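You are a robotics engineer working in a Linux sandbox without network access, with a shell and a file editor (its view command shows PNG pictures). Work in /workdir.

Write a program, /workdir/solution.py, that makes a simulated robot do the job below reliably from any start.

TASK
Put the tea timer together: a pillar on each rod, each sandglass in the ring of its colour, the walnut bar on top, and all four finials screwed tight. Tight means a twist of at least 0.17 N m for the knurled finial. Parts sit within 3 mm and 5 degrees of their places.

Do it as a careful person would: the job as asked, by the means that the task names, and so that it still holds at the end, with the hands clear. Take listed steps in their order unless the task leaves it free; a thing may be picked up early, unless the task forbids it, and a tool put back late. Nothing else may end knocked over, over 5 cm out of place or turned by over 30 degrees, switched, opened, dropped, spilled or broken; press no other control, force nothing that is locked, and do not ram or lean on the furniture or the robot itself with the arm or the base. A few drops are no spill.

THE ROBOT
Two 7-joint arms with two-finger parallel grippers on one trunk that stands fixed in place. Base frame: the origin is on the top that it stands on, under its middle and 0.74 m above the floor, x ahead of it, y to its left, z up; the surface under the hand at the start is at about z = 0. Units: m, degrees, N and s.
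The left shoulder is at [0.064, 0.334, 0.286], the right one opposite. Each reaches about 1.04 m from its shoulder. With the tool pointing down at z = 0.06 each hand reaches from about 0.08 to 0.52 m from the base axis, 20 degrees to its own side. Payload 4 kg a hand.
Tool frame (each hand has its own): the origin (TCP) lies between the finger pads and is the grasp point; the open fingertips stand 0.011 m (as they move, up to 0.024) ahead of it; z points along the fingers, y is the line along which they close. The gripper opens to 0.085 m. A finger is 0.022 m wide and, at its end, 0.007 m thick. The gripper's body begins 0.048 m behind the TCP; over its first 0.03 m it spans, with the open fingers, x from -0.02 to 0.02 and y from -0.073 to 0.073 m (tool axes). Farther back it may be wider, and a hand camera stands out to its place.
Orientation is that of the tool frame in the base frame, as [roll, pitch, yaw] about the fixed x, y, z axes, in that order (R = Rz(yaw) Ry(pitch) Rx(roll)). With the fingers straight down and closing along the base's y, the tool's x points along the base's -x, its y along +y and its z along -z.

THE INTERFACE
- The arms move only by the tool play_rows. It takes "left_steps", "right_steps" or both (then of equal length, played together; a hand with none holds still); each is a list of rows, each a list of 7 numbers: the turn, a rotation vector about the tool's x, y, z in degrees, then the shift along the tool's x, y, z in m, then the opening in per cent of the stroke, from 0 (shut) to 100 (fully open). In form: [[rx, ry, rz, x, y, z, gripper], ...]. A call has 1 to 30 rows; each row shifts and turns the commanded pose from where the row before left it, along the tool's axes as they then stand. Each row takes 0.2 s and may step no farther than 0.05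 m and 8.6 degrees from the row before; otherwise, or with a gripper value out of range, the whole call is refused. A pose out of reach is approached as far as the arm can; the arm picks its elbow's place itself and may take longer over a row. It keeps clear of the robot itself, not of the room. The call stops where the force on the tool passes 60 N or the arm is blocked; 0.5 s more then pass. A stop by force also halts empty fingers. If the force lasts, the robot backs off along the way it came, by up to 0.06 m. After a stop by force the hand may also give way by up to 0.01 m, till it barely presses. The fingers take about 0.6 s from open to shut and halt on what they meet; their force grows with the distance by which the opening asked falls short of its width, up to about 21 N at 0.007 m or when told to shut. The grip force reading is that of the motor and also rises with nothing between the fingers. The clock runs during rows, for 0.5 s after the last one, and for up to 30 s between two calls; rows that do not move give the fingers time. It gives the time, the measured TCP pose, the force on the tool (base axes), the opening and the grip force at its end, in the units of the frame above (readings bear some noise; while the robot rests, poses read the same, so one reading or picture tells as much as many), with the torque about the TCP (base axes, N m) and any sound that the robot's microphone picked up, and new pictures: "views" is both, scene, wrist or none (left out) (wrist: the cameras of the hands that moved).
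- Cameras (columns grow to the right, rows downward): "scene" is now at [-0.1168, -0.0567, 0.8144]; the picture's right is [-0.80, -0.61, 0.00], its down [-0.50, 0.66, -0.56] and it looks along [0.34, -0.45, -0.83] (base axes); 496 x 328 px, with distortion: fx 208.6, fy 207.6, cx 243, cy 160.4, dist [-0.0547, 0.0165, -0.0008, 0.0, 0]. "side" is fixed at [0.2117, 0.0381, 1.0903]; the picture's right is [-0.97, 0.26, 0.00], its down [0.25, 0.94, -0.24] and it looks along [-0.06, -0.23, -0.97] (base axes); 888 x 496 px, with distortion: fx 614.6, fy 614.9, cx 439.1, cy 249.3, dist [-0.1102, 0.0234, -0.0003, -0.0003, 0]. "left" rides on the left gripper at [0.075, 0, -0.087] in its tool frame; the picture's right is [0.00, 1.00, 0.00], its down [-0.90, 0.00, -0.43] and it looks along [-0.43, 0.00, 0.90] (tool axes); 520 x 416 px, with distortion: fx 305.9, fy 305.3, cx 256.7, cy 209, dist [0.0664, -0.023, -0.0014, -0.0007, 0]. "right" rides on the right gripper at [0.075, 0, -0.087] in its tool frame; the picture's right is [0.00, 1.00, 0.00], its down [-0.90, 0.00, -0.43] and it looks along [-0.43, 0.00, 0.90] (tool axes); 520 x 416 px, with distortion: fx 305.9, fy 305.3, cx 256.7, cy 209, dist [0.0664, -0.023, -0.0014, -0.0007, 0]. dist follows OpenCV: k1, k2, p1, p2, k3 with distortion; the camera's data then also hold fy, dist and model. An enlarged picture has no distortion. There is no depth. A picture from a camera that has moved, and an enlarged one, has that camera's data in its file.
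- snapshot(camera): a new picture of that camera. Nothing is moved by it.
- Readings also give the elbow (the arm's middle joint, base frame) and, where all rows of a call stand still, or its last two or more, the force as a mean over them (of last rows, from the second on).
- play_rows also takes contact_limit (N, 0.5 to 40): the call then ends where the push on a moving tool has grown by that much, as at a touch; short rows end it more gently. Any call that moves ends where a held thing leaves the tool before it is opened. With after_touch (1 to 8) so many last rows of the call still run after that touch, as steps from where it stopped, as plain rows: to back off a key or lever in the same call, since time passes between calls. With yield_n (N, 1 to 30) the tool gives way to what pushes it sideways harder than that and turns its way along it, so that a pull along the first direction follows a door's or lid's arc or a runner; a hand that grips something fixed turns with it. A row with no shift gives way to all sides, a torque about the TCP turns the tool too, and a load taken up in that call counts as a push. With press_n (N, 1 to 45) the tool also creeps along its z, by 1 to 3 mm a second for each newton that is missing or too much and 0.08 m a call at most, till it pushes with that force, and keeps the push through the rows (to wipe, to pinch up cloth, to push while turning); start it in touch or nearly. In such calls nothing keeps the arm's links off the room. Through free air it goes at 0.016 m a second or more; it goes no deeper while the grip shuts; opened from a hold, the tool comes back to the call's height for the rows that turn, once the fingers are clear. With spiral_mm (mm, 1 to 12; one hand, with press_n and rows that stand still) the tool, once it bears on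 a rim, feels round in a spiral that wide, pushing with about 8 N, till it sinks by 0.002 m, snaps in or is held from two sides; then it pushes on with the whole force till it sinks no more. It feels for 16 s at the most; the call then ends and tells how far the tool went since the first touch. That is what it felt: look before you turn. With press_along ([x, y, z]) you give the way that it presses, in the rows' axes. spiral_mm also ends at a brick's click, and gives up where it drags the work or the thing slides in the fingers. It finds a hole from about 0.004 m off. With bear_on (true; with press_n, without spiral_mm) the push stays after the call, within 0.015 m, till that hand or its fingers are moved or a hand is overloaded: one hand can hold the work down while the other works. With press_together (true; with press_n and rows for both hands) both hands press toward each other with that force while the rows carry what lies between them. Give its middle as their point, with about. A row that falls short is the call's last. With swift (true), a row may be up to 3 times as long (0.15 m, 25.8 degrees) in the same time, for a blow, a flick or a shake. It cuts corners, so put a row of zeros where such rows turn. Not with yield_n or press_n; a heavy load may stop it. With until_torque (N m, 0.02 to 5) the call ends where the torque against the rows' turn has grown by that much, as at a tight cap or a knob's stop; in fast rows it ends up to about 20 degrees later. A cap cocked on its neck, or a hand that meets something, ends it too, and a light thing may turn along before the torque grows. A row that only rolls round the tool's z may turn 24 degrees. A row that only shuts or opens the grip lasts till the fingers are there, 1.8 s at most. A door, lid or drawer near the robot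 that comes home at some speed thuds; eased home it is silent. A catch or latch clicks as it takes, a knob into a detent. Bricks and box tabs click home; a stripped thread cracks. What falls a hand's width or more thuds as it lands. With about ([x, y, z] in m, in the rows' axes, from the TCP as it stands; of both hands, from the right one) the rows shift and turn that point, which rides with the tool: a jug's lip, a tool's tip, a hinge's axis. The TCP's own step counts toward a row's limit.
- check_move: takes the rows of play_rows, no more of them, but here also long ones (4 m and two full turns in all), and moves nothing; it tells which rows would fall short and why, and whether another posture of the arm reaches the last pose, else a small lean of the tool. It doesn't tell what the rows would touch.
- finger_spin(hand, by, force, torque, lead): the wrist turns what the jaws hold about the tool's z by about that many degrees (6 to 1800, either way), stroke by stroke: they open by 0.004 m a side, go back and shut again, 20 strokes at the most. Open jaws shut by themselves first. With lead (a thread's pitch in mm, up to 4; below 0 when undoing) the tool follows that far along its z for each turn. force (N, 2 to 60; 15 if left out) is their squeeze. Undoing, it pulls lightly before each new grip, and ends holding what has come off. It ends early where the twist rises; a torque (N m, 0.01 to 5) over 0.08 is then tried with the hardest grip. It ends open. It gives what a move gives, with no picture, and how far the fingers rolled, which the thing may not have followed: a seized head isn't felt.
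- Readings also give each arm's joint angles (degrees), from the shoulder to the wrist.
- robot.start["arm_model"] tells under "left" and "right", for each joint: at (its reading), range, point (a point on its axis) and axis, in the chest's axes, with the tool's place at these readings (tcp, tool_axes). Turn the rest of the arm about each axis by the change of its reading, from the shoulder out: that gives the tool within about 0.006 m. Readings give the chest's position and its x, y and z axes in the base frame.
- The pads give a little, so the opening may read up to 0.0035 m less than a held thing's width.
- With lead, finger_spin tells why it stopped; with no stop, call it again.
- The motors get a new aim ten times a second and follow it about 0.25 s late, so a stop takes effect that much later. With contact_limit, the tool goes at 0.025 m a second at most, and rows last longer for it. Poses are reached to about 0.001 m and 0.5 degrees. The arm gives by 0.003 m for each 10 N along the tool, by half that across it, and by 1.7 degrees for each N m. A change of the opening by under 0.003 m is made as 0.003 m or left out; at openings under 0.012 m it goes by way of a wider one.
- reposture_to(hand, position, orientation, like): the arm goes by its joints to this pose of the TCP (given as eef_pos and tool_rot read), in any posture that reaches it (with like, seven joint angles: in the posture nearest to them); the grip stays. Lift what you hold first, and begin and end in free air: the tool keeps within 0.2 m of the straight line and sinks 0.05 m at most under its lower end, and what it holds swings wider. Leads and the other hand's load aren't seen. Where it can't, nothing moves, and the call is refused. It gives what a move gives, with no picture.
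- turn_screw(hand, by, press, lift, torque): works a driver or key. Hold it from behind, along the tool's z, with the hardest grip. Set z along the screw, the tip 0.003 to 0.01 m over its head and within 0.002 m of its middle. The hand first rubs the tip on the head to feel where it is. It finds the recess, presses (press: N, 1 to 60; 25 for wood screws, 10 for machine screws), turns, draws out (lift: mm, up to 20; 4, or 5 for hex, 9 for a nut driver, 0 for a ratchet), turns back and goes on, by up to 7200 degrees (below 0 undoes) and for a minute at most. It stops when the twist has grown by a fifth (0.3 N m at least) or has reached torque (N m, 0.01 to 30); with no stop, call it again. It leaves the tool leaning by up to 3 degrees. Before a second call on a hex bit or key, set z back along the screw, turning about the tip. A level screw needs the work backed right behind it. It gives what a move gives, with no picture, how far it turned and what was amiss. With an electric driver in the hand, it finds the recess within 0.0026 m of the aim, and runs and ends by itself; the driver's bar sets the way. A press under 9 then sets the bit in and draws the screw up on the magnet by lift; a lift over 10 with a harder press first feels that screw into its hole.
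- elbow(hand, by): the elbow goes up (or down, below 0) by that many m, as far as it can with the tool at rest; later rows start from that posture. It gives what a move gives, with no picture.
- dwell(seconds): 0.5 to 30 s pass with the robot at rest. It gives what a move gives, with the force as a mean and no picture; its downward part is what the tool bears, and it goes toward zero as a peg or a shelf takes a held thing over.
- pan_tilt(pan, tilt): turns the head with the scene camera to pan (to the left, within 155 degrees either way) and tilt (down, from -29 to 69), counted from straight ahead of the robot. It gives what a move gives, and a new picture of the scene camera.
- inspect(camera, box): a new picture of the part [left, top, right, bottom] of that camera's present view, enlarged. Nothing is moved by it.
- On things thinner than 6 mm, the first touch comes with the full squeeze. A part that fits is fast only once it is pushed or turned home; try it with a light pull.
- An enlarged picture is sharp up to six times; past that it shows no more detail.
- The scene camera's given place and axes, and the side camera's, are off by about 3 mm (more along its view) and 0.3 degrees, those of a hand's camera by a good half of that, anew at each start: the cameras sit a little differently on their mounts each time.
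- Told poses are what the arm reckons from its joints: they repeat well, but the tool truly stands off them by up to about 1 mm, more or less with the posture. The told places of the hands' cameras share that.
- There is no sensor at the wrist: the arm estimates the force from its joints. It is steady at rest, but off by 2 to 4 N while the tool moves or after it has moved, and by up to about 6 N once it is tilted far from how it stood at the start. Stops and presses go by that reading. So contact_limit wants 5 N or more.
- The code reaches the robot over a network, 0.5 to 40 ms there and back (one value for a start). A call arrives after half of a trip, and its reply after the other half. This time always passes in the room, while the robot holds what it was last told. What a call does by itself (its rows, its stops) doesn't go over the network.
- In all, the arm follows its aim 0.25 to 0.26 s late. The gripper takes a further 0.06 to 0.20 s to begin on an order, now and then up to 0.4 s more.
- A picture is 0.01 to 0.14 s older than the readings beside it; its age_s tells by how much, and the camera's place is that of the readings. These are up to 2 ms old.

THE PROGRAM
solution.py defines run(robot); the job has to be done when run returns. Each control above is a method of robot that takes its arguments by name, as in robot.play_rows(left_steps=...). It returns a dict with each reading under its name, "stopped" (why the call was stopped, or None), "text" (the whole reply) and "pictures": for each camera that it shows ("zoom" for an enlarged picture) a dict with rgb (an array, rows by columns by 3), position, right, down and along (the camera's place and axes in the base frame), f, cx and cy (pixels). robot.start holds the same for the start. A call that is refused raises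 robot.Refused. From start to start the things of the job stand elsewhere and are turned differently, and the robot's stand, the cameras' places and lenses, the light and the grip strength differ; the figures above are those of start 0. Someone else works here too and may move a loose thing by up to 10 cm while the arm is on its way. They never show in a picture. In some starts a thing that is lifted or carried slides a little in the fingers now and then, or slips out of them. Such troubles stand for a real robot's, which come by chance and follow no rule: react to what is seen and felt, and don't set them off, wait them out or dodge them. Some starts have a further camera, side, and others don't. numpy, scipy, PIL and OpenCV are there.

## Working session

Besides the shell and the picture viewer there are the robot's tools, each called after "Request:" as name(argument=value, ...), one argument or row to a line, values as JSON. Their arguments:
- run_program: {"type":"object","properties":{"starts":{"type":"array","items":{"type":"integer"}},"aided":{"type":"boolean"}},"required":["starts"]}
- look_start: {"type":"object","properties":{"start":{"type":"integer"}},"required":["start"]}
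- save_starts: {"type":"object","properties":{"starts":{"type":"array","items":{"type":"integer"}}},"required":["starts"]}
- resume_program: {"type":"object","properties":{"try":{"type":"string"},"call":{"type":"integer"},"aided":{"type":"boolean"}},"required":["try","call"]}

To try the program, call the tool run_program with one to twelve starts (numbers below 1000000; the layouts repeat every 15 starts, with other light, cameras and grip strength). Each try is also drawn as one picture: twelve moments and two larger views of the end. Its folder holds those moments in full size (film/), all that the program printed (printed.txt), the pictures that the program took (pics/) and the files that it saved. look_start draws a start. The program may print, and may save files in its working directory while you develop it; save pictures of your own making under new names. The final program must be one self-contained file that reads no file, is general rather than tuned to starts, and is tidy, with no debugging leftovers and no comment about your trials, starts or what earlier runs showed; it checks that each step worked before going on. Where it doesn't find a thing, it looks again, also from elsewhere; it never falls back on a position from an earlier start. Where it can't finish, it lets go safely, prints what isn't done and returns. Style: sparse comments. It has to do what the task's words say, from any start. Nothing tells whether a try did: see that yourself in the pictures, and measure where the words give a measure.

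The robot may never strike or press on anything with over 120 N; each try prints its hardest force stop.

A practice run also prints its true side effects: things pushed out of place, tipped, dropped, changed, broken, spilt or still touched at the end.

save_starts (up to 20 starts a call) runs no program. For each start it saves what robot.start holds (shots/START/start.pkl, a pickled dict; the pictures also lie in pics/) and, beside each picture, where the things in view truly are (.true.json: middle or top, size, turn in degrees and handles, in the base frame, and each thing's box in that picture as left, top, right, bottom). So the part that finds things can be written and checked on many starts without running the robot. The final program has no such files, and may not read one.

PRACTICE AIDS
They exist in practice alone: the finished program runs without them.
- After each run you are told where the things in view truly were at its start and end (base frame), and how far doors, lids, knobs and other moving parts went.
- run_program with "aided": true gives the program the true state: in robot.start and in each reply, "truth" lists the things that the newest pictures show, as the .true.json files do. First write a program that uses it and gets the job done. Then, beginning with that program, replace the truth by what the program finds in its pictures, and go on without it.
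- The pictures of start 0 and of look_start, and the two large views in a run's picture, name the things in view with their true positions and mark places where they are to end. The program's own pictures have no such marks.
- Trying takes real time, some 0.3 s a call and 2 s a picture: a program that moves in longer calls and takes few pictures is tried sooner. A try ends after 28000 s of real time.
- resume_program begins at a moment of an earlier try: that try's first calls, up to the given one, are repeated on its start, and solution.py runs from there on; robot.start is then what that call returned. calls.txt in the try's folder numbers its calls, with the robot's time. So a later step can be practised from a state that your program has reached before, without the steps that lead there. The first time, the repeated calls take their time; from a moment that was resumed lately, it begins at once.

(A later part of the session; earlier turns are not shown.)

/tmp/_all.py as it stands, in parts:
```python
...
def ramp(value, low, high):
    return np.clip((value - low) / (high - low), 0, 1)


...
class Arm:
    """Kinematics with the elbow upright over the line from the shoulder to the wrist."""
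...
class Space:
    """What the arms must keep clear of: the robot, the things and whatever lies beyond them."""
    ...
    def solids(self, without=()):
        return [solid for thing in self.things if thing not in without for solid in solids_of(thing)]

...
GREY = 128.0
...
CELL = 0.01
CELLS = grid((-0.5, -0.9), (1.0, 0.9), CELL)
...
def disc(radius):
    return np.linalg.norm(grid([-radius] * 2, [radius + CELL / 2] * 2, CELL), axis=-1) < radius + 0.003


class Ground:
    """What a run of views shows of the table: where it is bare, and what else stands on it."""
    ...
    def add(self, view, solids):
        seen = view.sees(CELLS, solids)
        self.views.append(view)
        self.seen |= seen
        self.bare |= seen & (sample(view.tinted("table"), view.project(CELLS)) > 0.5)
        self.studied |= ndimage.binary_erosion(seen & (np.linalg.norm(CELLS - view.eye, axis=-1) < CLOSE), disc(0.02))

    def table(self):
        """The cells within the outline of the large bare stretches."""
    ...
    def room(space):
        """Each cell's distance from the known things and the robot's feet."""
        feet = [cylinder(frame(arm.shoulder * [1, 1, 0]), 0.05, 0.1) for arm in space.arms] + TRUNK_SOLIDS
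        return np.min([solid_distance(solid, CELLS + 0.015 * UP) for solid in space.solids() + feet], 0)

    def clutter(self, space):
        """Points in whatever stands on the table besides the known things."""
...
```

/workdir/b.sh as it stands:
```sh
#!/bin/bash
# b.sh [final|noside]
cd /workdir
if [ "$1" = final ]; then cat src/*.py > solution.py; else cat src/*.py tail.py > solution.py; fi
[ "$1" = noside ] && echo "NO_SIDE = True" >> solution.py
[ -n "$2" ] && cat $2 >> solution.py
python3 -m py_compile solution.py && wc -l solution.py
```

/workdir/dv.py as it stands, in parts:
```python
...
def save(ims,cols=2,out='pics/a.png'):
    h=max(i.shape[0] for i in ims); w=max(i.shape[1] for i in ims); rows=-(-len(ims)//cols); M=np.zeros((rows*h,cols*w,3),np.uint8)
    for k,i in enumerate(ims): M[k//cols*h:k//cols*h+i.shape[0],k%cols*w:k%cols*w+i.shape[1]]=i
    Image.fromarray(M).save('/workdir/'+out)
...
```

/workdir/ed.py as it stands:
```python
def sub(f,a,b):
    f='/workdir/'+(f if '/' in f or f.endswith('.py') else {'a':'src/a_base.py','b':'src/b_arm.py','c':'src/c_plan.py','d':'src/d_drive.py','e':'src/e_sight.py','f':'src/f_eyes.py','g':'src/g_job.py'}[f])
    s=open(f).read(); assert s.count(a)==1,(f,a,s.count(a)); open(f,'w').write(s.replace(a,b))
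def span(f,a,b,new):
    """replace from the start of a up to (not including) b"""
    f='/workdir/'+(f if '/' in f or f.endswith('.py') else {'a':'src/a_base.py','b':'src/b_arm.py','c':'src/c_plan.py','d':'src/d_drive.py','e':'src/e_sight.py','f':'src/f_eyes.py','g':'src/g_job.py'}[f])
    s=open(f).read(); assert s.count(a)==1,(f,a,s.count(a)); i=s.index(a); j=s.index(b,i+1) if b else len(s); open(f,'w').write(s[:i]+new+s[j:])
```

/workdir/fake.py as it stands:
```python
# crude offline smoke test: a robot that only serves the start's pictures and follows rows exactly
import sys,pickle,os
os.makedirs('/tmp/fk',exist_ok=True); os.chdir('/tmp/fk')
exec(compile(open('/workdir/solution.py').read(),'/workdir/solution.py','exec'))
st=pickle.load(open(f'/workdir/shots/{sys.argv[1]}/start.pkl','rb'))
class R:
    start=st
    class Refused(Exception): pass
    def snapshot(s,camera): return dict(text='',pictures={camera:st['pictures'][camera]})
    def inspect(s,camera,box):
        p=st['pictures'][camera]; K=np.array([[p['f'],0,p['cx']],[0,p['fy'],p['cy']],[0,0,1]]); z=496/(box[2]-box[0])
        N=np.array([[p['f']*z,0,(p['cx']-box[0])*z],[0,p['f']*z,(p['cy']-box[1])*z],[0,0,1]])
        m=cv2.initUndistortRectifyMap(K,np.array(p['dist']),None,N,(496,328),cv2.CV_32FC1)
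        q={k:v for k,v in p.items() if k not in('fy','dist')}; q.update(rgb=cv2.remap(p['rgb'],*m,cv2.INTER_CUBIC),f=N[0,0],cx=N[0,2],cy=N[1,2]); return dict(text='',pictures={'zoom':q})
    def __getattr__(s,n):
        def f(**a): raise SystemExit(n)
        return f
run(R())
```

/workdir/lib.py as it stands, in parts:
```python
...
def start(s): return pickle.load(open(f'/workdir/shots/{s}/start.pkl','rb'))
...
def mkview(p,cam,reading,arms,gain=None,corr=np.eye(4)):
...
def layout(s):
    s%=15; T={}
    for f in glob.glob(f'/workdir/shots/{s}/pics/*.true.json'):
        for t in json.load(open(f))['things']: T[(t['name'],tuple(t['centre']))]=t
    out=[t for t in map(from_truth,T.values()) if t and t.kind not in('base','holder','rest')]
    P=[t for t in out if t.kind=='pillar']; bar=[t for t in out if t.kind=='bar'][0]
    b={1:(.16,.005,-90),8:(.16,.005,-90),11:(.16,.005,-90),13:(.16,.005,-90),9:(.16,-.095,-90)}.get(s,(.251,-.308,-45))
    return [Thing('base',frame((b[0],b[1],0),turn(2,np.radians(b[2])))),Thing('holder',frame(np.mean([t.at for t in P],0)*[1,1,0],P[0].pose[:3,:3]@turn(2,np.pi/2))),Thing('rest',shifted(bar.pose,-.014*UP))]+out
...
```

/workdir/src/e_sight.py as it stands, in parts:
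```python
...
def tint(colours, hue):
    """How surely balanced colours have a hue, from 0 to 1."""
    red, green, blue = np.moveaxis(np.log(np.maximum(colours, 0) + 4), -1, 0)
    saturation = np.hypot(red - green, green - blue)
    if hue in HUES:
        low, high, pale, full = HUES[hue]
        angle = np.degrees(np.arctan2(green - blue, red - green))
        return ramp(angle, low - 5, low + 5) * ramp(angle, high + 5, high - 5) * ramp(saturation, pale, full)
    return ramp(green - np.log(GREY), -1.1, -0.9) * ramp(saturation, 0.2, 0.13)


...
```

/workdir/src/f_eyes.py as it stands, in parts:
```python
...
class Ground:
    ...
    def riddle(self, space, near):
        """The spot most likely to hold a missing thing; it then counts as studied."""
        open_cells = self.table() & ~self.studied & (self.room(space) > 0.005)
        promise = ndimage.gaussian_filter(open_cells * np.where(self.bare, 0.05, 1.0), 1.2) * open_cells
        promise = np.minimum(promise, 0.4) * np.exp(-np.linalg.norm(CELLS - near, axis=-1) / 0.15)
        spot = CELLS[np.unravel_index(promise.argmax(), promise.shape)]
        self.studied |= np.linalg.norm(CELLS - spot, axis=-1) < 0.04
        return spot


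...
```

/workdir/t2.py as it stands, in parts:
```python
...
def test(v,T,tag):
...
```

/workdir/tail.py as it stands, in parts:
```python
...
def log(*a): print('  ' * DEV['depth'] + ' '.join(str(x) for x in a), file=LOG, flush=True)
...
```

View /workdir/pics/a.png

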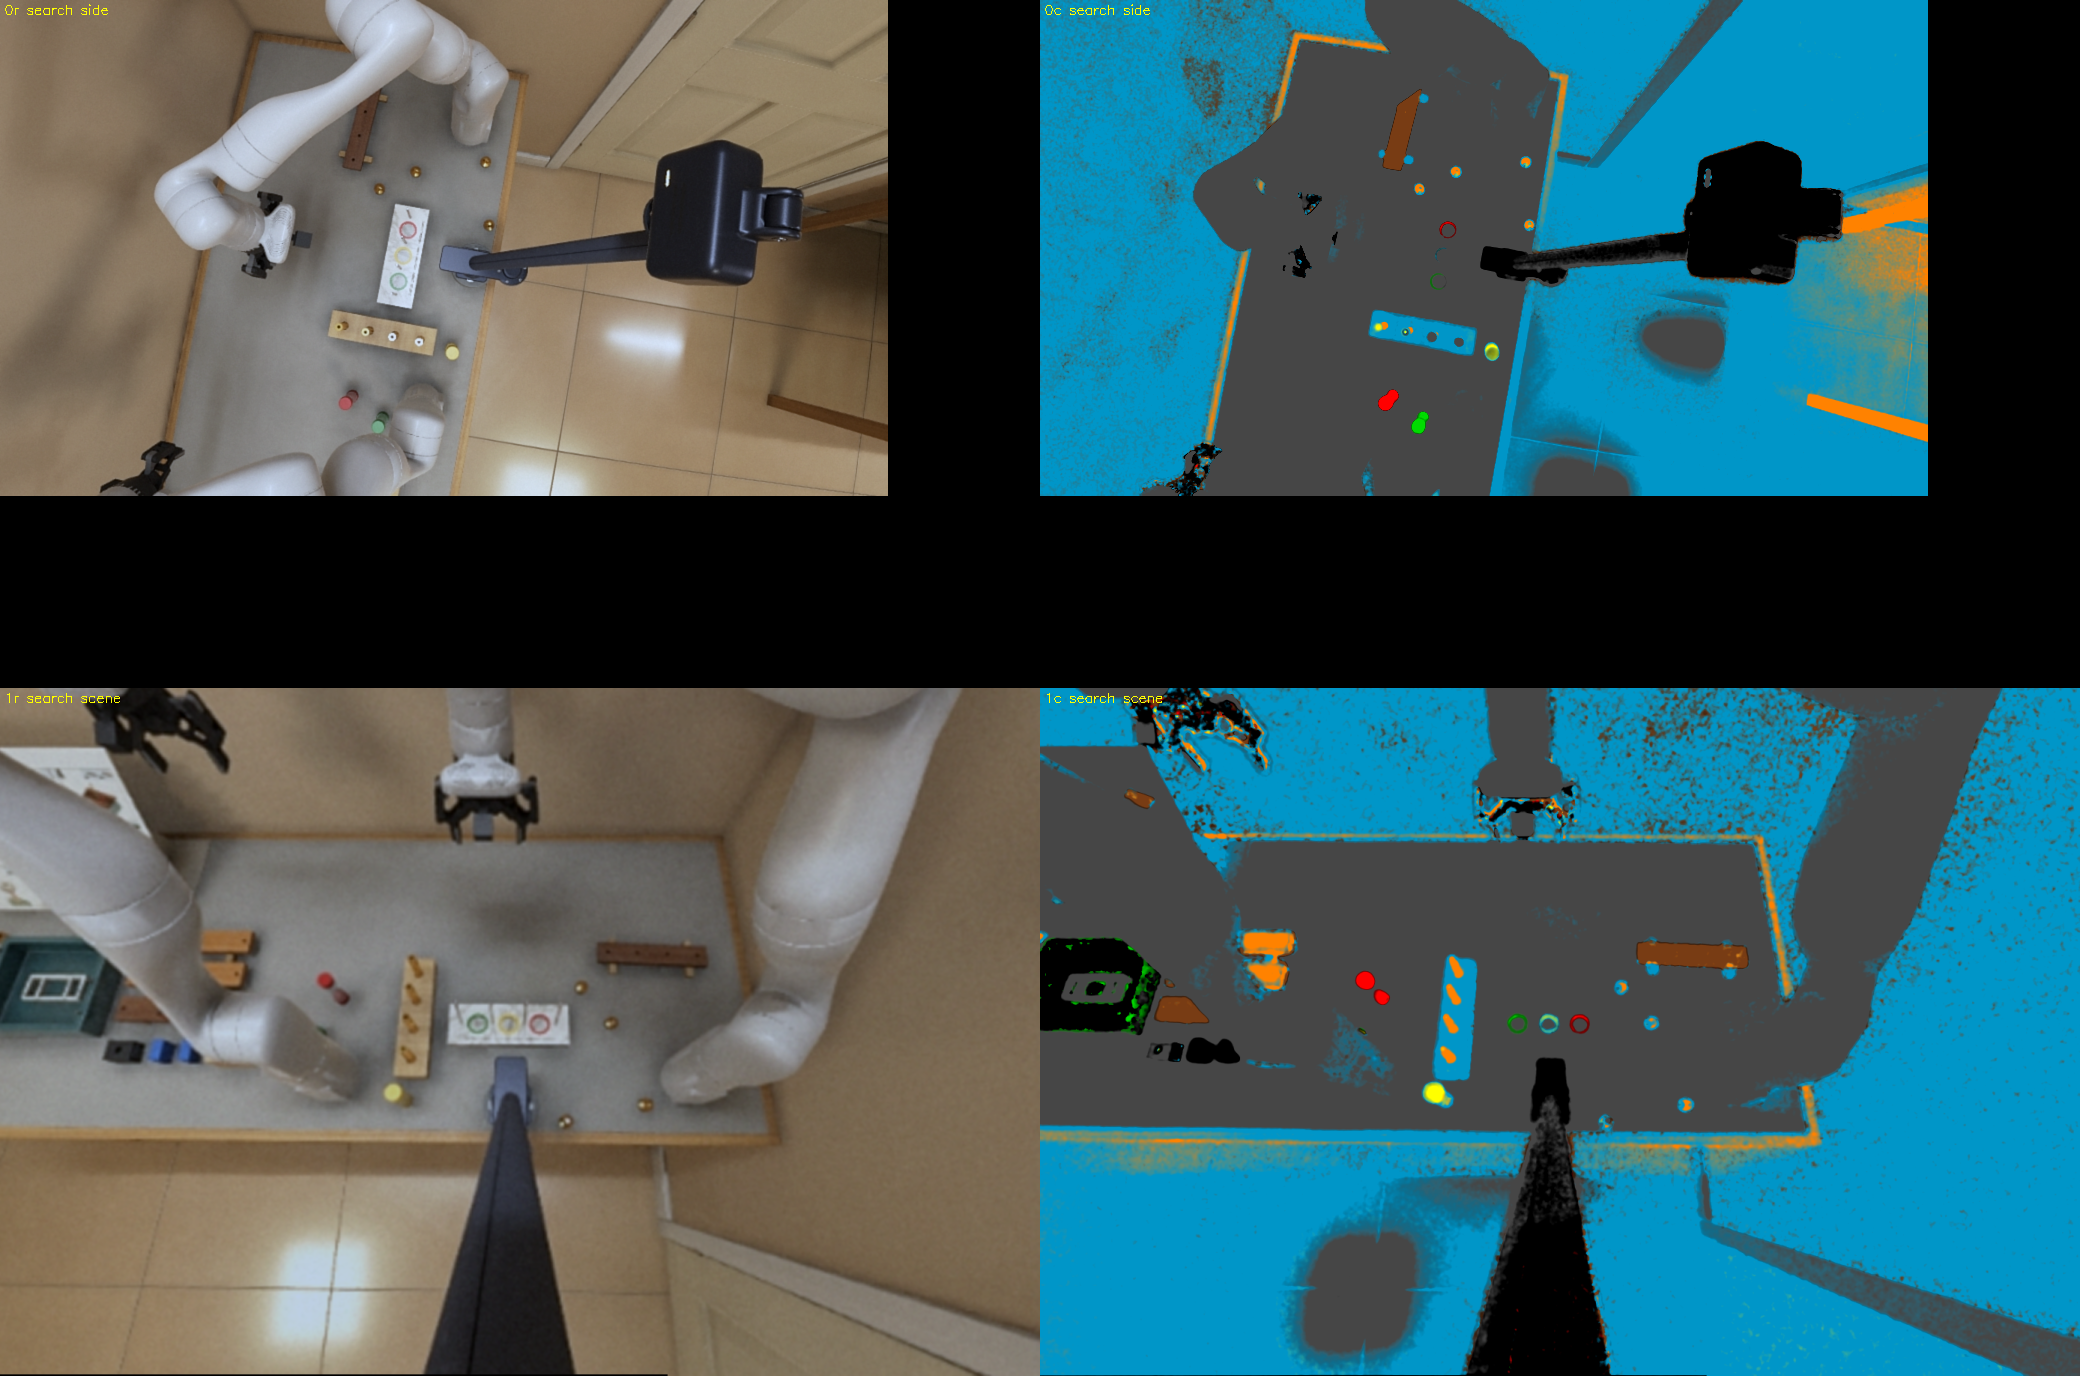

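```bash
cd /workdir; python3 - <<'E'
from ed import *
sub('e','''    return ramp(green - np.log(GREY), -1.1, -0.9) * ramp(saturation, 0.2, 0.13)''','''    return ramp(np.abs(green - np.log(GREY) + 0.33), 0.72, 0.62) * ramp(saturation, 0.2, 0.13)''')
E
cat > t4.py <<'E'
from dv import *
ims=[]
for s in range(15):
    st=start(s); arms=[Arm(h,st) for h in('left','right')]; S=Space(arms,st); S.things=layout(s)
    for cams in (('scene',),('side','scene','left','right')):
        G=Ground()
        for c in cams: G.add(mkview(st['pictures'][c],c,st,arms),S.solids())
        t0=time.time(); P=G.clutter(S); dt=time.time()-t0
        im=np.zeros(G.bare.shape+(3,),np.uint8); im[G.seen]=(60,60,90); im[G.bare]=(130,130,130); im[G.table()]+=np.uint8([0,50,0]); im[G.room(S)<0]=(255,255,255)
        for p in P: i,j=np.round((p[:2]-CELLS[0,0,:2])/CELL).astype(int); im[i,j]=(255,min(255,int(p[2]*1000)),0)
        ims.append(cv2.resize(im[::-1,::-1],None,fx=1.8,fy=1.8,interpolation=cv2.INTER_NEAREST))
save(ims,6)
E
python3 t4.py
```

```text
(no output)
```

View /workdir/pics/a.png

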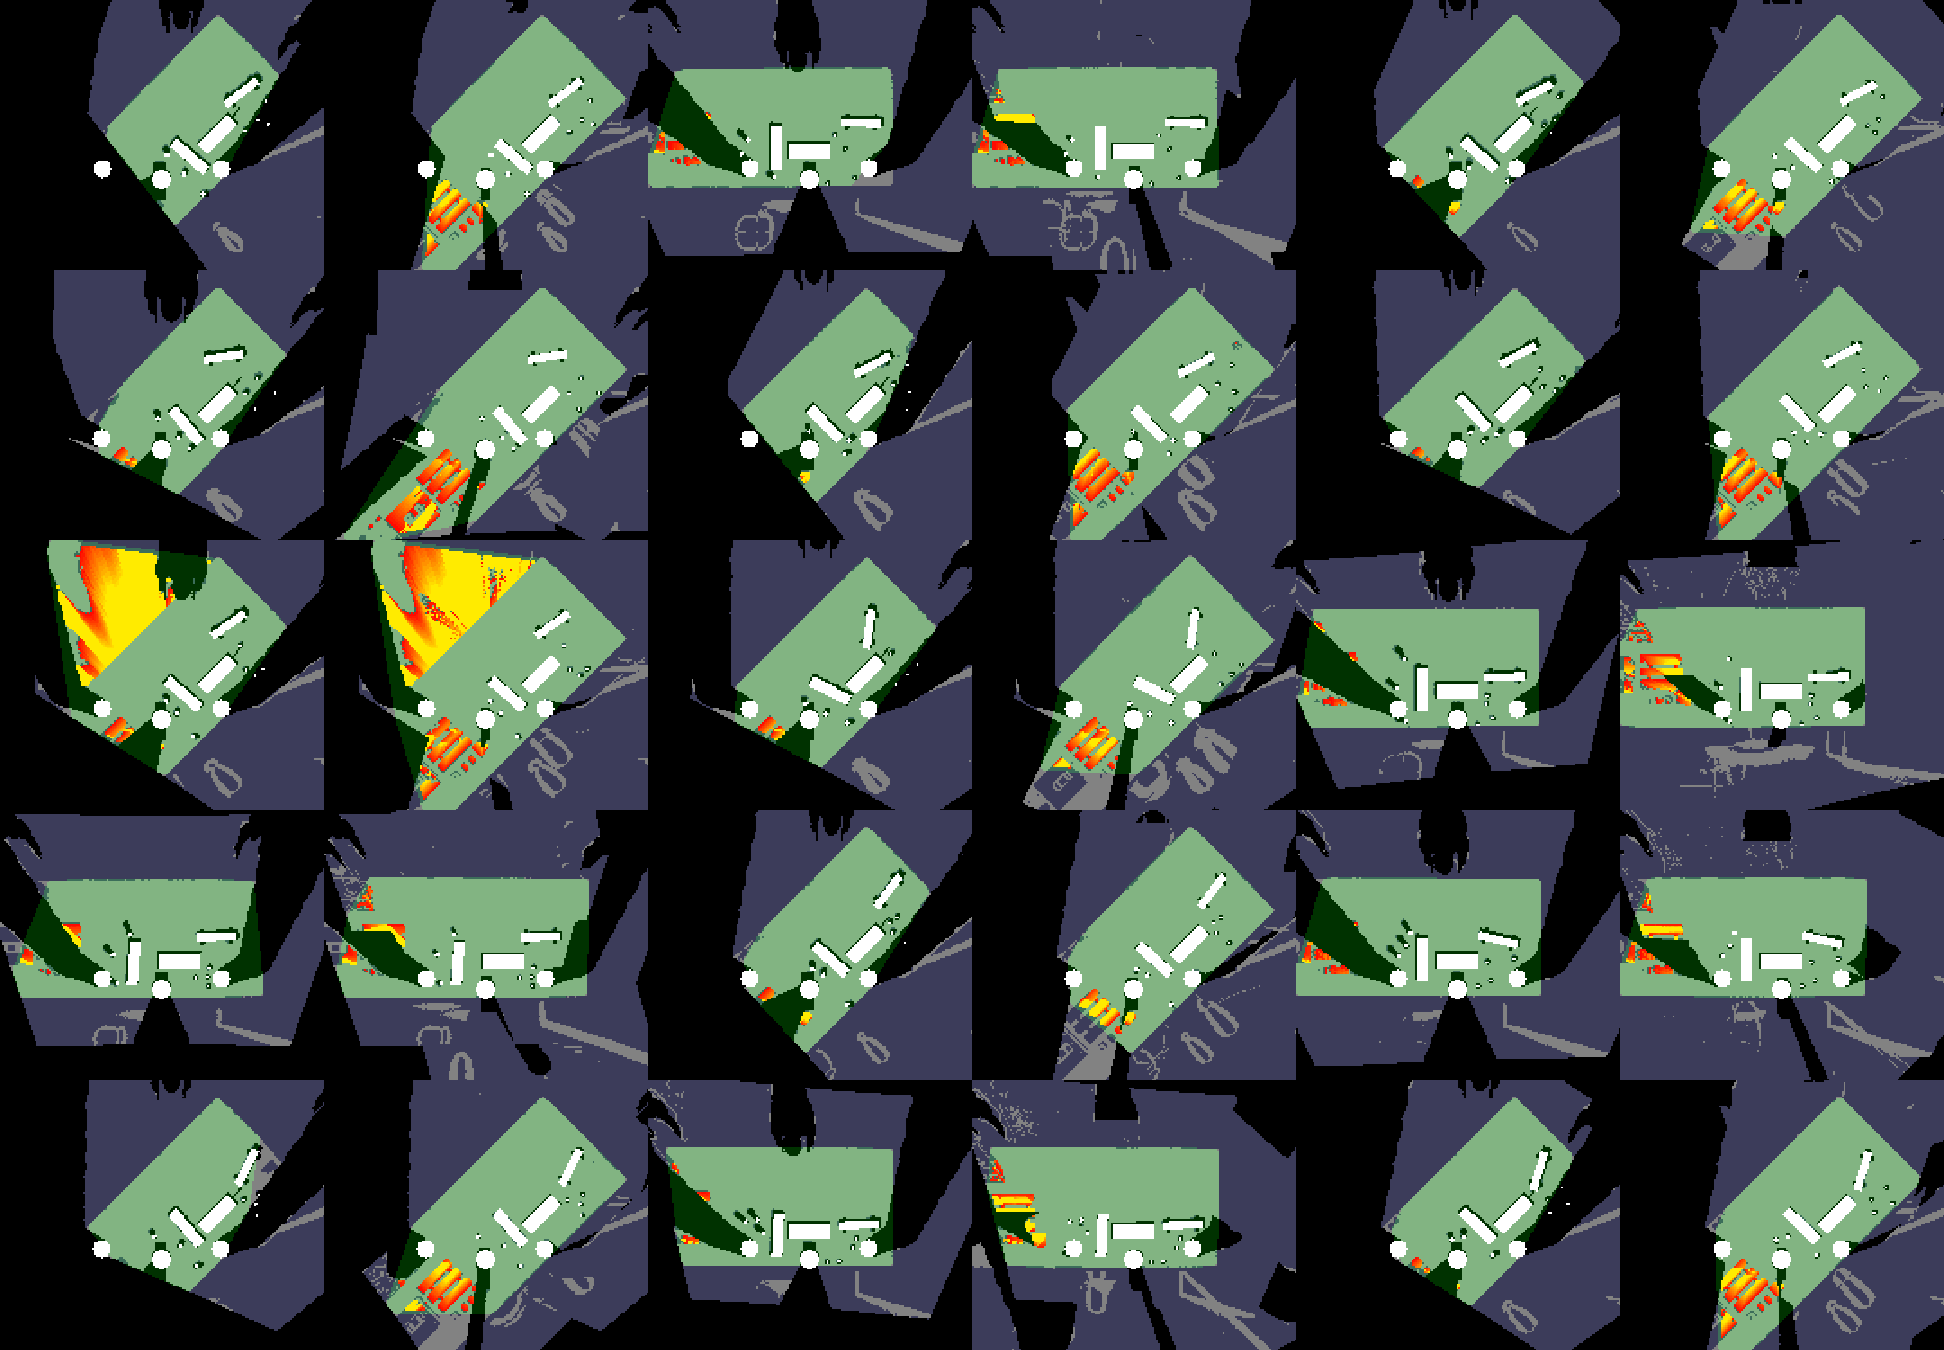

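```bash
cd /workdir; python3 - <<'E'
from ed import *
sub('f','''        open_cells = self.table() & ~self.studied & (self.room(space) > 0.005)
''','''        open_cells = ndimage.binary_dilation(self.table(), disc(0.06), mask=~self.seen)
        open_cells &= ~self.studied & (self.room(space) > 0.005)
''')
E
./b.sh
```

```text
1792 solution.py
```

Request:
run_program(
  starts=[0,1,9],
  aided=true,
)

```text
start 0: the program ran to its end; ended at 3652 s after 2811 calls; force stops 1, the hardest at 65 N; side effects: none; picture: runs/011_start0/film.png
truly, at the start (base frame, m): brass pillar middle [0.069, -0.222, 0.055], turned -41.0 degrees; brass pillar middle [0.108, -0.178, 0.055], turned -41.0 degrees; brass pillar middle [0.146, -0.135, 0.055], turned -41.0 degrees; brass pillar middle [0.184, -0.091, 0.055], turned -41.0 degrees; green sandglass middle [0.135, -0.03, 0.048], turned -67.0 degrees; yellow sandglass middle [-0.08, -0.229, 0.048], turned -60.0 degrees; red sandglass middle [0.03, -0.125, 0.048], turned -44.0 degrees; walnut top bar middle [0.482, -0.443, 0.021], turned -53.0 degrees; knurled finial middle [0.33, -0.534, 0.013], turned -64.0 degrees; knurled finial middle [0.437, -0.581, 0.013], turned -29.0 degrees; knurled finial middle [0.266, -0.465, 0.013], turned -46.0 degrees; knurled finial middle [0.306, -0.594, 0.013], turned -58.0 degrees; bar rest middle [0.482, -0.443, 0.007], turned -53.0 degrees; marble timer base middle [0.251, -0.308, 0.067], turned -45.0 degrees
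truly, at the end (base frame, m): brass pillar middle [0.272, -0.33, 0.067], turned -171.0 degrees; brass pillar middle [0.187, -0.244, 0.067], turned 34.0 degrees; brass pillar middle [0.23, -0.287, 0.067], turned -41.0 degrees; brass pillar middle [0.315, -0.372, 0.067], turned -101.0 degrees; green sandglass middle [0.209, -0.266, 0.065], turned -70.0 degrees; yellow sandglass middle [0.251, -0.307, 0.065], turned 105.0 degrees; red sandglass middle [0.294, -0.351, 0.065], turned -149.0 degrees; walnut top bar middle [-0.019, -0.139, 0.023], turned -180.0 degrees; knurled finial middle [0.314, -0.524, 0.013], turned -58.0 degrees; knurled finial middle [0.437, -0.581, 0.013], turned -29.0 degrees; knurled finial middle [0.266, -0.465, 0.013], turned -46.0 degrees; bar rest middle [0.481, -0.463, 0.007], turned -48.0 degrees; pillar holder middle [0.127, -0.157, 0.016], turned -41.0 degrees; marble timer base middle [0.251, -0.308, 0.067], turned -45.0 degrees
Stopped: no walnut bar was found
Not done: walnut bar, finial, finial, finial, finial
calls 2805 cpu 403
122:gauge pillar True [ 2.2  0.1 -2. ] [ 0.  1. -0.]; 186:Blocked reposture_to was refused: it found no way there; nothing moved; 186:Blocked reposture_to was refused: it found no way there; nothing moved; 186:Blocked reposture_to was refused: it found no way there; nothing moved; 186:Blocked reposture_to was refused: it found no way there; nothing moved; 186:Trouble the yellow sandglass could not be brought over its place; 253:Blocked reposture_to was refused: it found no way there; nothing moved; 291:Trouble the base is not where it was; 292:Trouble the walnut bar could not be brought over its place; 297:gauge walnut bar True [-0.8  0.  -1.8] [-0. -6.  0.]; 299:gauge walnut bar True [-1.4

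start 1: the program ran to its end; ended at 2393 s after 1713 calls; force stops 0; side effects: none; picture: runs/011_start1/film.png
truly, at the start (base frame, m): brass pillar middle [0.087, 0.185, 0.055], turned -90.0 degrees; brass pillar middle [0.145, 0.185, 0.055], turned -90.0 degrees; brass pillar middle [0.203, 0.185, 0.055], turned -90.0 degrees; brass pillar middle [0.261, 0.185, 0.055], turned -90.0 degrees; green sandglass middle [0.141, 0.377, 0.048], turned -95.0 degrees; yellow sandglass middle [0.014, 0.196, 0.048], turned -106.0 degrees; red sandglass middle [0.219, 0.341, 0.048], turned -82.0 degrees; walnut top bar middle [0.313, -0.286, 0.021], turned -92.0 degrees; knurled finial middle [-0.023, -0.102, 0.013], turned -72.0 degrees; knurled finial middle [0.01, -0.25, 0.013], turned -108.0 degrees; knurled finial middle [0.169, -0.198, 0.013], turned -84.0 degrees; knurled finial middle [0.246, -0.142, 0.013], turned -127.0 degrees; marble timer base middle [0.16, 0.005, 0.067], turned -90.0 degrees; pillar holder middle [0.174, 0.185, 0.016], turned -90.0 degrees; teak slat middle [0.335, 0.655, 0.021], turned -90.0 degrees; teak slat middle [0.26, 0.655, 0.021], turned -90.0 degrees
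truly, at the end (base frame, m): brass pillar middle [0.159, 0.035, 0.067], turned 23.0 degrees; brass pillar middle [0.158, -0.025, 0.067], turned -84.0 degrees; brass pillar middle [0.159, 0.094, 0.067], turned -91.0 degrees; brass pillar middle [0.158, -0.086, 0.067], turned -70.0 degrees; green sandglass middle [0.159, 0.065, 0.065], turned -155.0 degrees; yellow sandglass middle [0.159, 0.005, 0.065], turned -21.0 degrees; red sandglass middle [0.096, -0.056, 0.028], turned 109.0 degrees; walnut top bar middle [0.278, -0.016, 0.02], turned -172.0 degrees; knurled finial middle [-0.023, -0.102, 0.013], turned -72.0 degrees; knurled finial middle [0.008, -0.251, 0.013], turned -108.0 degrees; knurled finial middle [0.169, -0.198, 0.013], turned -84.0 degrees; knurled finial middle [0.246, -0.142, 0.013], turned -127.0 degrees; copper pipe middle [0.11, 0.525, 0.108], turned -90.0 degrees; pipe holder middle [0.11, 0.525, 0.023], turned -90.0 degrees; pillar holder middle [0.174, 0.185, 0.016], turned -90.0 degrees; bar rest middle [0.313, -0.286, 0.007], turned -92.0 degrees
Stopped: no walnut bar was found
Not done: walnut bar, finial, finial, finial, finial
calls 1712 cpu 393
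27:moved pillar [0.084 0.184 0.012] [-0.004  0.032 -0.012]; 36:moved pillar [ 0.08   0.216 -0.   ] [ 0.006 -0.034  0.012]; 233:Trouble the base is not where it was; 234:Blocked the left arm has no clear way; 284:jam green sandglass 3.3; 320:Trouble the base is not where it was; 326:gauge walnut bar False [0. 0. 0.] [0. 0. 0.]; 332:jam walnut bar 20.7; 334:gauge walnut bar False [0. 0. 0.] [0. 0. 0.]; 340:jam walnut bar 20.4; 342:gauge walnut bar False [0. 0. 0.] [0. 0. 0.]; 348:jam walnut bar 19.7; 350:gauge walnut bar False [0. 0. 0.] [0. 0. 0.]; 356:jam walnut bar 19.6; 356:Trouble the walnut bar would not go into its place; 360:gauge walnut bar False [0. 0. 0.] [0. 0. 0.]; 362:gauge walnu

start 9: the program ran to its end; ended at 2438 s after 1572 calls; force stops 0; side effects: none; picture: runs/011_start9/film.png
truly, at the start (base frame, m): brass pillar middle [0.06, 0.16, 0.055], turned -94.0 degrees; brass pillar middle [0.118, 0.155, 0.055], turned -94.0 degrees; brass pillar middle [0.176, 0.151, 0.055], turned -94.0 degrees; brass pillar middle [0.234, 0.146, 0.055], turned -94.0 degrees; green sandglass middle [0.308, 0.173, 0.048], turned -63.0 degrees; yellow sandglass middle [0.035, 0.248, 0.048], turned -118.0 degrees; red sandglass middle [0.194, 0.269, 0.048], turned -64.0 degrees; walnut top bar middle [0.292, -0.303, 0.021], turned -88.0 degrees; knurled finial middle [0.065, -0.189, 0.013], turned -88.0 degrees; knurled finial middle [0.02, -0.259, 0.013], turned -101.0 degrees; knurled finial middle [0.124, -0.265, 0.013], turned -54.0 degrees; knurled finial middle [0.068, -0.254, 0.013], turned -76.0 degrees; teak slat middle [0.335, 0.555, 0.021], turned -90.0 degrees; bar rest middle [0.292, -0.303, 0.007], turned -88.0 degrees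; teak slat middle [0.26, 0.555, 0.021], turned -90.0 degrees; slat rest middle [0.26, 0.555, 0.007], turned -90.0 degrees
truly, at the end (base frame, m): brass pillar middle [0.16, -0.005, 0.067], turned -65.0 degrees; brass pillar middle [0.159, -0.065, 0.067], turned -83.0 degrees; brass pillar middle [0.16, -0.185, 0.067], turned -109.0 degrees; brass pillar middle [0.16, -0.124, 0.067], turned -120.0 degrees; green sandglass middle [0.16, -0.035, 0.065], turned -109.0 degrees; yellow sandglass middle [0.105, -0.092, 0.03], turned -96.0 degrees; red sandglass middle [0.131, -0.135, 0.035], turned 54.0 degrees; walnut top bar middle [0.27, -0.138, 0.032], turned 11.0 degrees; knurled finial middle [0.065, -0.189, 0.013], turned -88.0 degrees; knurled finial middle [0.02, -0.259, 0.013], turned -101.0 degrees; knurled finial middle [0.124, -0.265, 0.013], turned -54.0 degrees; knurled finial middle [0.068, -0.254, 0.013], turned -76.0 degrees; bar rest middle [0.293, -0.303, 0.007], turned -88.0 degrees; pillar holder middle [0.147, 0.153, 0.016], turned -94.0 degrees; marble timer base middle [0.16, -0.095, 0.067], turned -90.0 degrees; copper pipe middle [0.11, 0.425, 0.108], turned -90.0 degrees
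Stopped: no walnut bar was found
Not done: walnut bar, finial, finial, finial, finial
calls 1572 cpu 480
182:jam red sandglass 3.9; 204:Blocked the right arm cannot go down there; 219:Blocked the left arm has no clear way; 236:jam yellow sandglass 3.5; 242:jam yellow sandglass 3.1; 243:spiral; 268:Trouble the base is not where it was; 275:gauge walnut bar False [0. 0. 0.] [0. 0. 0.]; 281:jam walnut bar 6.4; 283:gauge walnut bar False [0. 0. 0.] [0. 0. 0.]; 289:jam walnut bar 6.4; 291:gauge walnut bar False [0. 0. 0.] [0. 0. 0.]; 297:jam walnut bar 6.4; 299:gauge walnut bar False [0. 0. 0.] [0. 0. 0.]; 305:jam walnut bar 6.4; 305:Trouble the walnut bar would not go into its place; 305:Trouble the walnut bar could not be brought over its place; 308:gauge walnut bar False [0. 0. 0.] [0. 0. 0.]; 31
```

```bash
cd /workdir
grep -n "correction\|EVENT" runs/011_start1/log.txt | head -30 | cut -c1-200; awk '/> take\(<walnut/{f=1} f{print; n++} n>75{exit}' runs/011_start1/log.txt | cut -c1-210
```

```text
69:  EVENT moved pillar [0.084 0.184 0.012] [-0.004  0.032 -0.012]
97:  EVENT moved pillar [ 0.08   0.216 -0.   ] [ 0.006 -0.034  0.012]
129:  correction left [-0.72  0.23  0.29] [-0.07  0.02  0.02] <base [0.1602 0.0057 0.0023] tilt 0.1 yaw -89.8 sc 0.71/1.00>
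156:  correction right [ 1.04  0.11 -0.01] [0.05 0.24 0.1 ] <base [0.1602 0.0051 0.0013] tilt 0.0 yaw -90.0 sc 0.71/1.00>
509:  EVENT Trouble the base is not where it was
531:      EVENT Blocked the left arm has no clear way
621:    EVENT jam green sandglass 3.3
685:  EVENT Trouble the base is not where it was
699:        EVENT gauge walnut bar False [0. 0. 0.] [0. 0. 0.]
707:        EVENT jam walnut bar 20.7
711:        EVENT gauge walnut bar False [0. 0. 0.] [0. 0. 0.]
719:        EVENT jam walnut bar 20.4
723:        EVENT gauge walnut bar False [0. 0. 0.] [0. 0. 0.]
731:        EVENT jam walnut bar 19.7
735:        EVENT gauge walnut bar False [0. 0. 0.] [0. 0. 0.]
743:        EVENT jam walnut bar 19.6
745:      EVENT Trouble the walnut bar would not go into its place
754:      EVENT gauge walnut bar False [0. 0. 0.] [0. 0. 0.]
759:        EVENT gauge walnut bar False [0. 0. 0.] [0. 0. 0.]
768:        EVENT jam walnut bar 17.2
772:        EVENT gauge walnut bar False [0. 0. 0.] [0. 0. 0.]
780:        EVENT jam walnut bar 19.1
784:        EVENT gauge walnut bar False [0. 0. 0.] [0. 0. 0.]
792:        EVENT jam walnut bar 19.1
796:        EVENT gauge walnut bar False [0. 0. 0.] [0. 0. 0.]
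804:        EVENT jam walnut bar 19.1
806:      EVENT Trouble the walnut bar would not go into its place
810:    EVENT Trouble the walnut bar could not be brought over its place
816:      EVENT gauge walnut bar False [0. 0. 0.] [0. 0. 0.]
821:        EVENT gauge walnut bar False [0. 0. 0.] [0. 0. 0.]
> take(<walnut bar [ 0.3127 -0.2861  0.0143] tilt 0.0 yaw 87.6 sc 0.88/0.77>, plan(left,cost 0.0,lean 0))
  294 play_rows l 423.6 [0.3702, 0.3296, 0.3426] [-179.8, 0.3, 6.2] F [-0.1, -2.4, -1.2] T 0.12 gap 0.0655   
  > approach(left, stop([ 0.313 -0.286  0.029],cost 0.0))
    > park(right, [..], [..])
      < way_to(right, [ 2.2689  0.      0.      1.7453  0.      1.3963 -0.8343]) = ([ 1.6581  0.4957  0.0489  1.4504 -0.2985  1.4224 -0.8343], [ 1.5052  0.2199  0.0411  1.8268 -0.2706  1.7025 -0.9975], [ 1.8018
      295 reposture_to r 425.5 [0.1472, -0.1329, 0.3075] [-156.4, 29.8, 155.0] F [1.4, -0.8, 0.4] T -0.17 gap 0.0464   [84.8, 12.4, -3.8, 104.7, 15.8, 97.4, 57.0]
      296 reposture_to r 427.1 [0.0193, -0.1408, 0.3669] [-162.9, 6.1, 178.7] F [0.9, -0.6, 1.2] T -0.09 gap 0.0464   [89.1, -2.6, -13.8, 100.8, 0.9, 99.8, 75.0]
      297 reposture_to r 429.6 [-0.0182, -0.2258, 0.3005] [-154.0, -0.2, -130.7] F [0.1, -1.0, 0.9] T 0.17 gap 0.0464   [127.3, -3.0, -5.2, 116.9, 2.6, 92.0, 96.5]
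      298 reposture_to r 432.7 [-0.1388, -0.0923, 0.3425] [-179.8, 0.0, 178.0] F [0.4, -0.7, 0.1] T -0.2 gap 0.0464   [122.7, 0.3, -6.9, 99.7, -0.1, 80.2, 48.4]
    < park = True
    < way_to(left, [-1.1813  0.995   0.      0.6708 -0.0008  1.4759  0.4316]) = ([-0.0576  0.0035  0.0593  1.7418  0.0017  1.4015 -0.1082], [-0.1881  0.0501  0.0568  2.0008 -0.0499  1.5386 -0.139 ], [-0.6289  0
    299 reposture_to l 434.2 [0.2225, 0.2931, 0.2819] [-178.8, 25.8, 1.5] F [2.1, 0.2, -2.2] T 0.48 gap 0.0655   [6.8, 2.9, -0.7, 114.7, -2.6, 88.1, -8.0]
    300 reposture_to l 436.7 [0.414, 0.0894, 0.3909] [-179.5, -2.9, -36.8] F [-0.4, 0.9, -0.5] T 0.29 gap 0.0655   [33.9, 13.4, -0.6, 75.7, 0.6, 87.9, 2.3]
    301 reposture_to l 438.6 [0.4105, 0.0433, 0.3248] [-177.4, 4.3, -52.1] F [1.0, 0.7, -2.1] T 0.42 gap 0.0655   [41.6, 22.5, 0.4, 75.1, 3.2, 86.1, 10.6]
    302 reposture_to l 440.9 [0.3123, -0.2862, 0.176] [179.8, 0.0, -92.3] F [0.1, -1.5, 0.0] T 0.2 gap 0.0655   [67.2, 57.1, -1.0, 38.3, 0.7, 84.7, 24.4]
  view86 call 304 left
  track walnut bar True sc 0.88/0.95 at [ 0.3136 -0.2849  0.0161] d [0.9 1.2 1.7] tilt 0.1 yaw 87.76
  track finial True sc 0.79/1.00 at [ 0.1676 -0.1952  0.0007] d [-0.3  3.5  0.5] tilt 0.1
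  track finial True sc 0.84/0.81 at [ 0.2453 -0.1389  0.0008] d [-0.4  2.8  0.2] tilt 0.0
  track walnut bar True sc 0.88/0.95 at [ 0.3136 -0.285   0.0163] d [-0.  -0.1  0.2] tilt 0.1 yaw 87.76
  305 play_rows l 443.0 [0.3135, -0.2846, 0.0638] [179.8, 0.0, -92.2] F [-0.4, -0.8, -0.1] T 0.41 gap 0.0655   
  view87 call 306 left
  track walnut bar True sc 0.88/0.71 at [ 0.3138 -0.2852  0.0165] d [ 0.2 -0.2  0.2] tilt 0.2 yaw 87.81
  307 play_rows l 445.0 [0.3135, -0.2841, 0.0315] [179.8, 0.1, -92.2] F [0.5, -0.6, 0.8] T 0.28 gap 0.0655 {'contact_limit': 8.0}  
  308 play_rows l 445.9 [0.3136, -0.2852, 0.0311] [179.8, 0.0, -92.2] F [0.3, -0.5, 0.7] T 0.25 gap 0.0655   
  309 play_rows l 447.6 [0.3136, -0.2853, 0.0311] [179.9, 0.0, -92.2] F [-0.2, -0.2, -0.1] T 0.26 gap 0.0439   
  310 play_rows l 449.8 [0.3134, -0.2841, 0.1781] [179.8, 0.1, -92.2] F [0.4, -0.9, -2.3] T 0.27 gap 0.0439   
  view88 call 311 left
  gauge walnut bar True sc 0.73/0.48 foot [-0.4 -0.  15. ] d [-0.3 -0.   0.4] rot [0.  0.1 0. ]
< take = True
> put(left, slot(bar,0), None)
  > approach(left, stop([0.159 0.005 0.126],cost 0.0))
    312 reposture_to l 453.1 [0.2391, -0.1718, 0.1937] [-180.0, 0.2, -91.7] F [0.2, 0.3, -1.4] T 0.21 gap 0.0439   [68.2, 35.8, -3.7, 77.6, 2.4, 66.9, 19.6]
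    313 reposture_to l 455.6 [0.1591, 0.0052, 0.1755] [-179.8, -0.1, -90.2] F [1.6, -1.8, -1.4] T 0.38 gap 0.0439   [69.4, 14.4, -4.3, 117.3, 1.6, 48.2, 15.6]
  > sight_base(left)
    315 reposture_to l 456.9 [0.2292, 0.0052, 0.1748] [179.9, 0.0, -90.0] F [-1.1, -0.4, -2.8] T 0.43 gap 0.0439   [60.3, 17.5, -2.4, 112.7, 0.9, 49.8, 26.9]
    view89 call 316 left
    track base False sc 0.76/0.12 at [0.1594 0.0055 0.0015] d [0. 0. 0.] tilt 0.1 yaw -90.03
    317 play_rows l 458.2 [0.1591, 0.005, 0.1754] [180.0, -0.1, -90.0] F [1.8, 0.0, -2.6] T 0.24 gap 0.0439   
    318 reposture_to l 459.7 [0.0891, 0.0052, 0.1754] [180.0, -0.1, -90.1] F [2.2, -1.4, -2.3] T 0.13 gap 0.0439   [85.8, 12.7, 1.3, 119.5, -0.4, 47.7, 5.9]
    view90 call 319 left
    track base False sc 0.79/0.14 at [0.1594 0.0055 0.0015] d [0. 0. 0.] tilt 0.1 yaw -90.03
    320 play_rows l 461.4 [0.1599, 0.0047, 0.1756] [179.9, -0.1, -90.0] F [-1.1, -1.1, -1.6] T 0.35 gap 0.0439   
  < sight_base raised Trouble('the base is not where it was')
  EVENT Trouble the base is not where it was
< put raised Trouble('the base is not where it was')
> recover(the base is not where it was)
  > let_go()
    321 play_rows r 462.1 [-0.1386, -0.0925, 0.3425] [-179.8, 0.0, 178.0] F [0.4, -0.6, 0.2] T -0.16 gap 0.0464   
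    > put(left, None, [ 0.26 -0.02  0.  ])
      > approach(left, stop([ 0.26  -0.02   0.015],cost 0.1))
        322 reposture_to l 466.9 [0.2603, -0.02, 0.1749] [180.0, 0.1, -0.3] F [-1.3, 0.1, -1.2] T 0.04 gap 0.0439   [60.0, 21.6, 0.0, 106.2, -0.1, 52.3, -59.7]
      view91 call 324 left
      gauge walnut bar True sc 0.79/0.48 foot [-0.4 -0.1 14.8] d [ 0.  -0.  -0.2] rot [-0.   0.1 -0.1]
      > insert(left, , 0.0000)
        325 play_rows l 471.3 [0.2642, -0.0239, 0.0399] [179.0, 0.8, 0.0] F [2.8, 4.8, 41.5] T 0.37 gap 0.0528   
        view92 call 326 left
        gauge walnut bar False sc 0.11/0.53 foot [-0.4 -0.1 14.8] d [0. 0. 0.] rot [0. 0. 0.]
        EVENT gauge walnut bar False [0. 0. 0.] [0. 0. 0.]
        327 play_rows l 472.2 [0.264, -0.0237, 0.0378] [179.0, 1.1, 0.2] F [3.2, 5.0, 40.4] T 0.44 gap 0.0548   
        328 play_rows l 472.9 [0.264, -0.0241, 0.037] [178.7, 1.2, 0.3] F [5.6, 2.7, 42.7] T 0.58 gap 0.0556   
        329 play_rows l 473.6 [0.2639, -0.0242, 0.0366] [178.4, 1.4, 0.3] F [7.5, 0.5, 45.1] T 0.62 gap 0.0559   
        330 play_rows l 474.3 [0.264, -0.0243, 0.0364] [178.2, 1.5, 0.3] F [11.0, -3.4, 45.9] T 0.66 gap 0.0564   
        331 play_rows l 475.1 [0.2638, -0.0243, 0.0358] [177.9, 1.7, 0.4] F [10.6, -2.5, 48.9] T 0.65 gap 0.0571 {'contact_limit': 6.0}  
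        332 play_rows l 475.8 [0.2638, -0.0242, 0.0355] [177.9, 1.7, 0.3] F [10.8, -2.5, 48.3] T 0.65 gap 0.0571 {'contact_limit': 6.0}  
        lowered False [  9.7 -10.4  20.7]
        EVENT jam walnut bar 20.7
        333 play_rows l 476.7 [0.264, -0.024, 0.0355] [178.6, 1.7, -0.1] F [3.5, 3.4, 31.5] T 0.38 gap 0.0576   
        view93 call 334 left
        gauge walnut bar False sc 0.09/0.53 foot [-0.4 -0.1 14.8] d [0. 0. 0.] rot [0. 0. 0.]
        EVENT gauge walnut bar False [0. 0. 0.] [0. 0. 0.]
        335 play_rows l 477.6 [0.264, -0.0242, 0.0353] [178.5, 1.8, 0.0] F [3.8, 4.4, 35.9] T 0.3 gap 0.0576   
        336 play_rows l 478.3 [0.2642, -0.0245, 0.0351] [178.3, 1.9, 0.1] F [6.5, 2.6, 39.7] T 0.32 gap 0.0576   
        337 play_rows l 479.1 [0.2642, -0.0245, 0.0349] [178.2, 1.9, 0.1] F [8.8, -1.6, 38.6] T 0.78 gap 0.058   
        338 play_rows l 479.8 [0.2642, -0.0244, 0.0347] [178.2, 2.0, 0.1] F [13.6, -4.0, 44.4] T 0.15 gap 0.058   
        339 play_rows l 480.8 [0.264, -0.0247, 0.0355] [178.0, 2.9, -0.1] F [0.8, 0.1, 4.6] T 0.34 gap 0.058 {'contact_limit': 6.0} ["stopped in row 1 (left hand): the force on the tool changed by as much as wa
```

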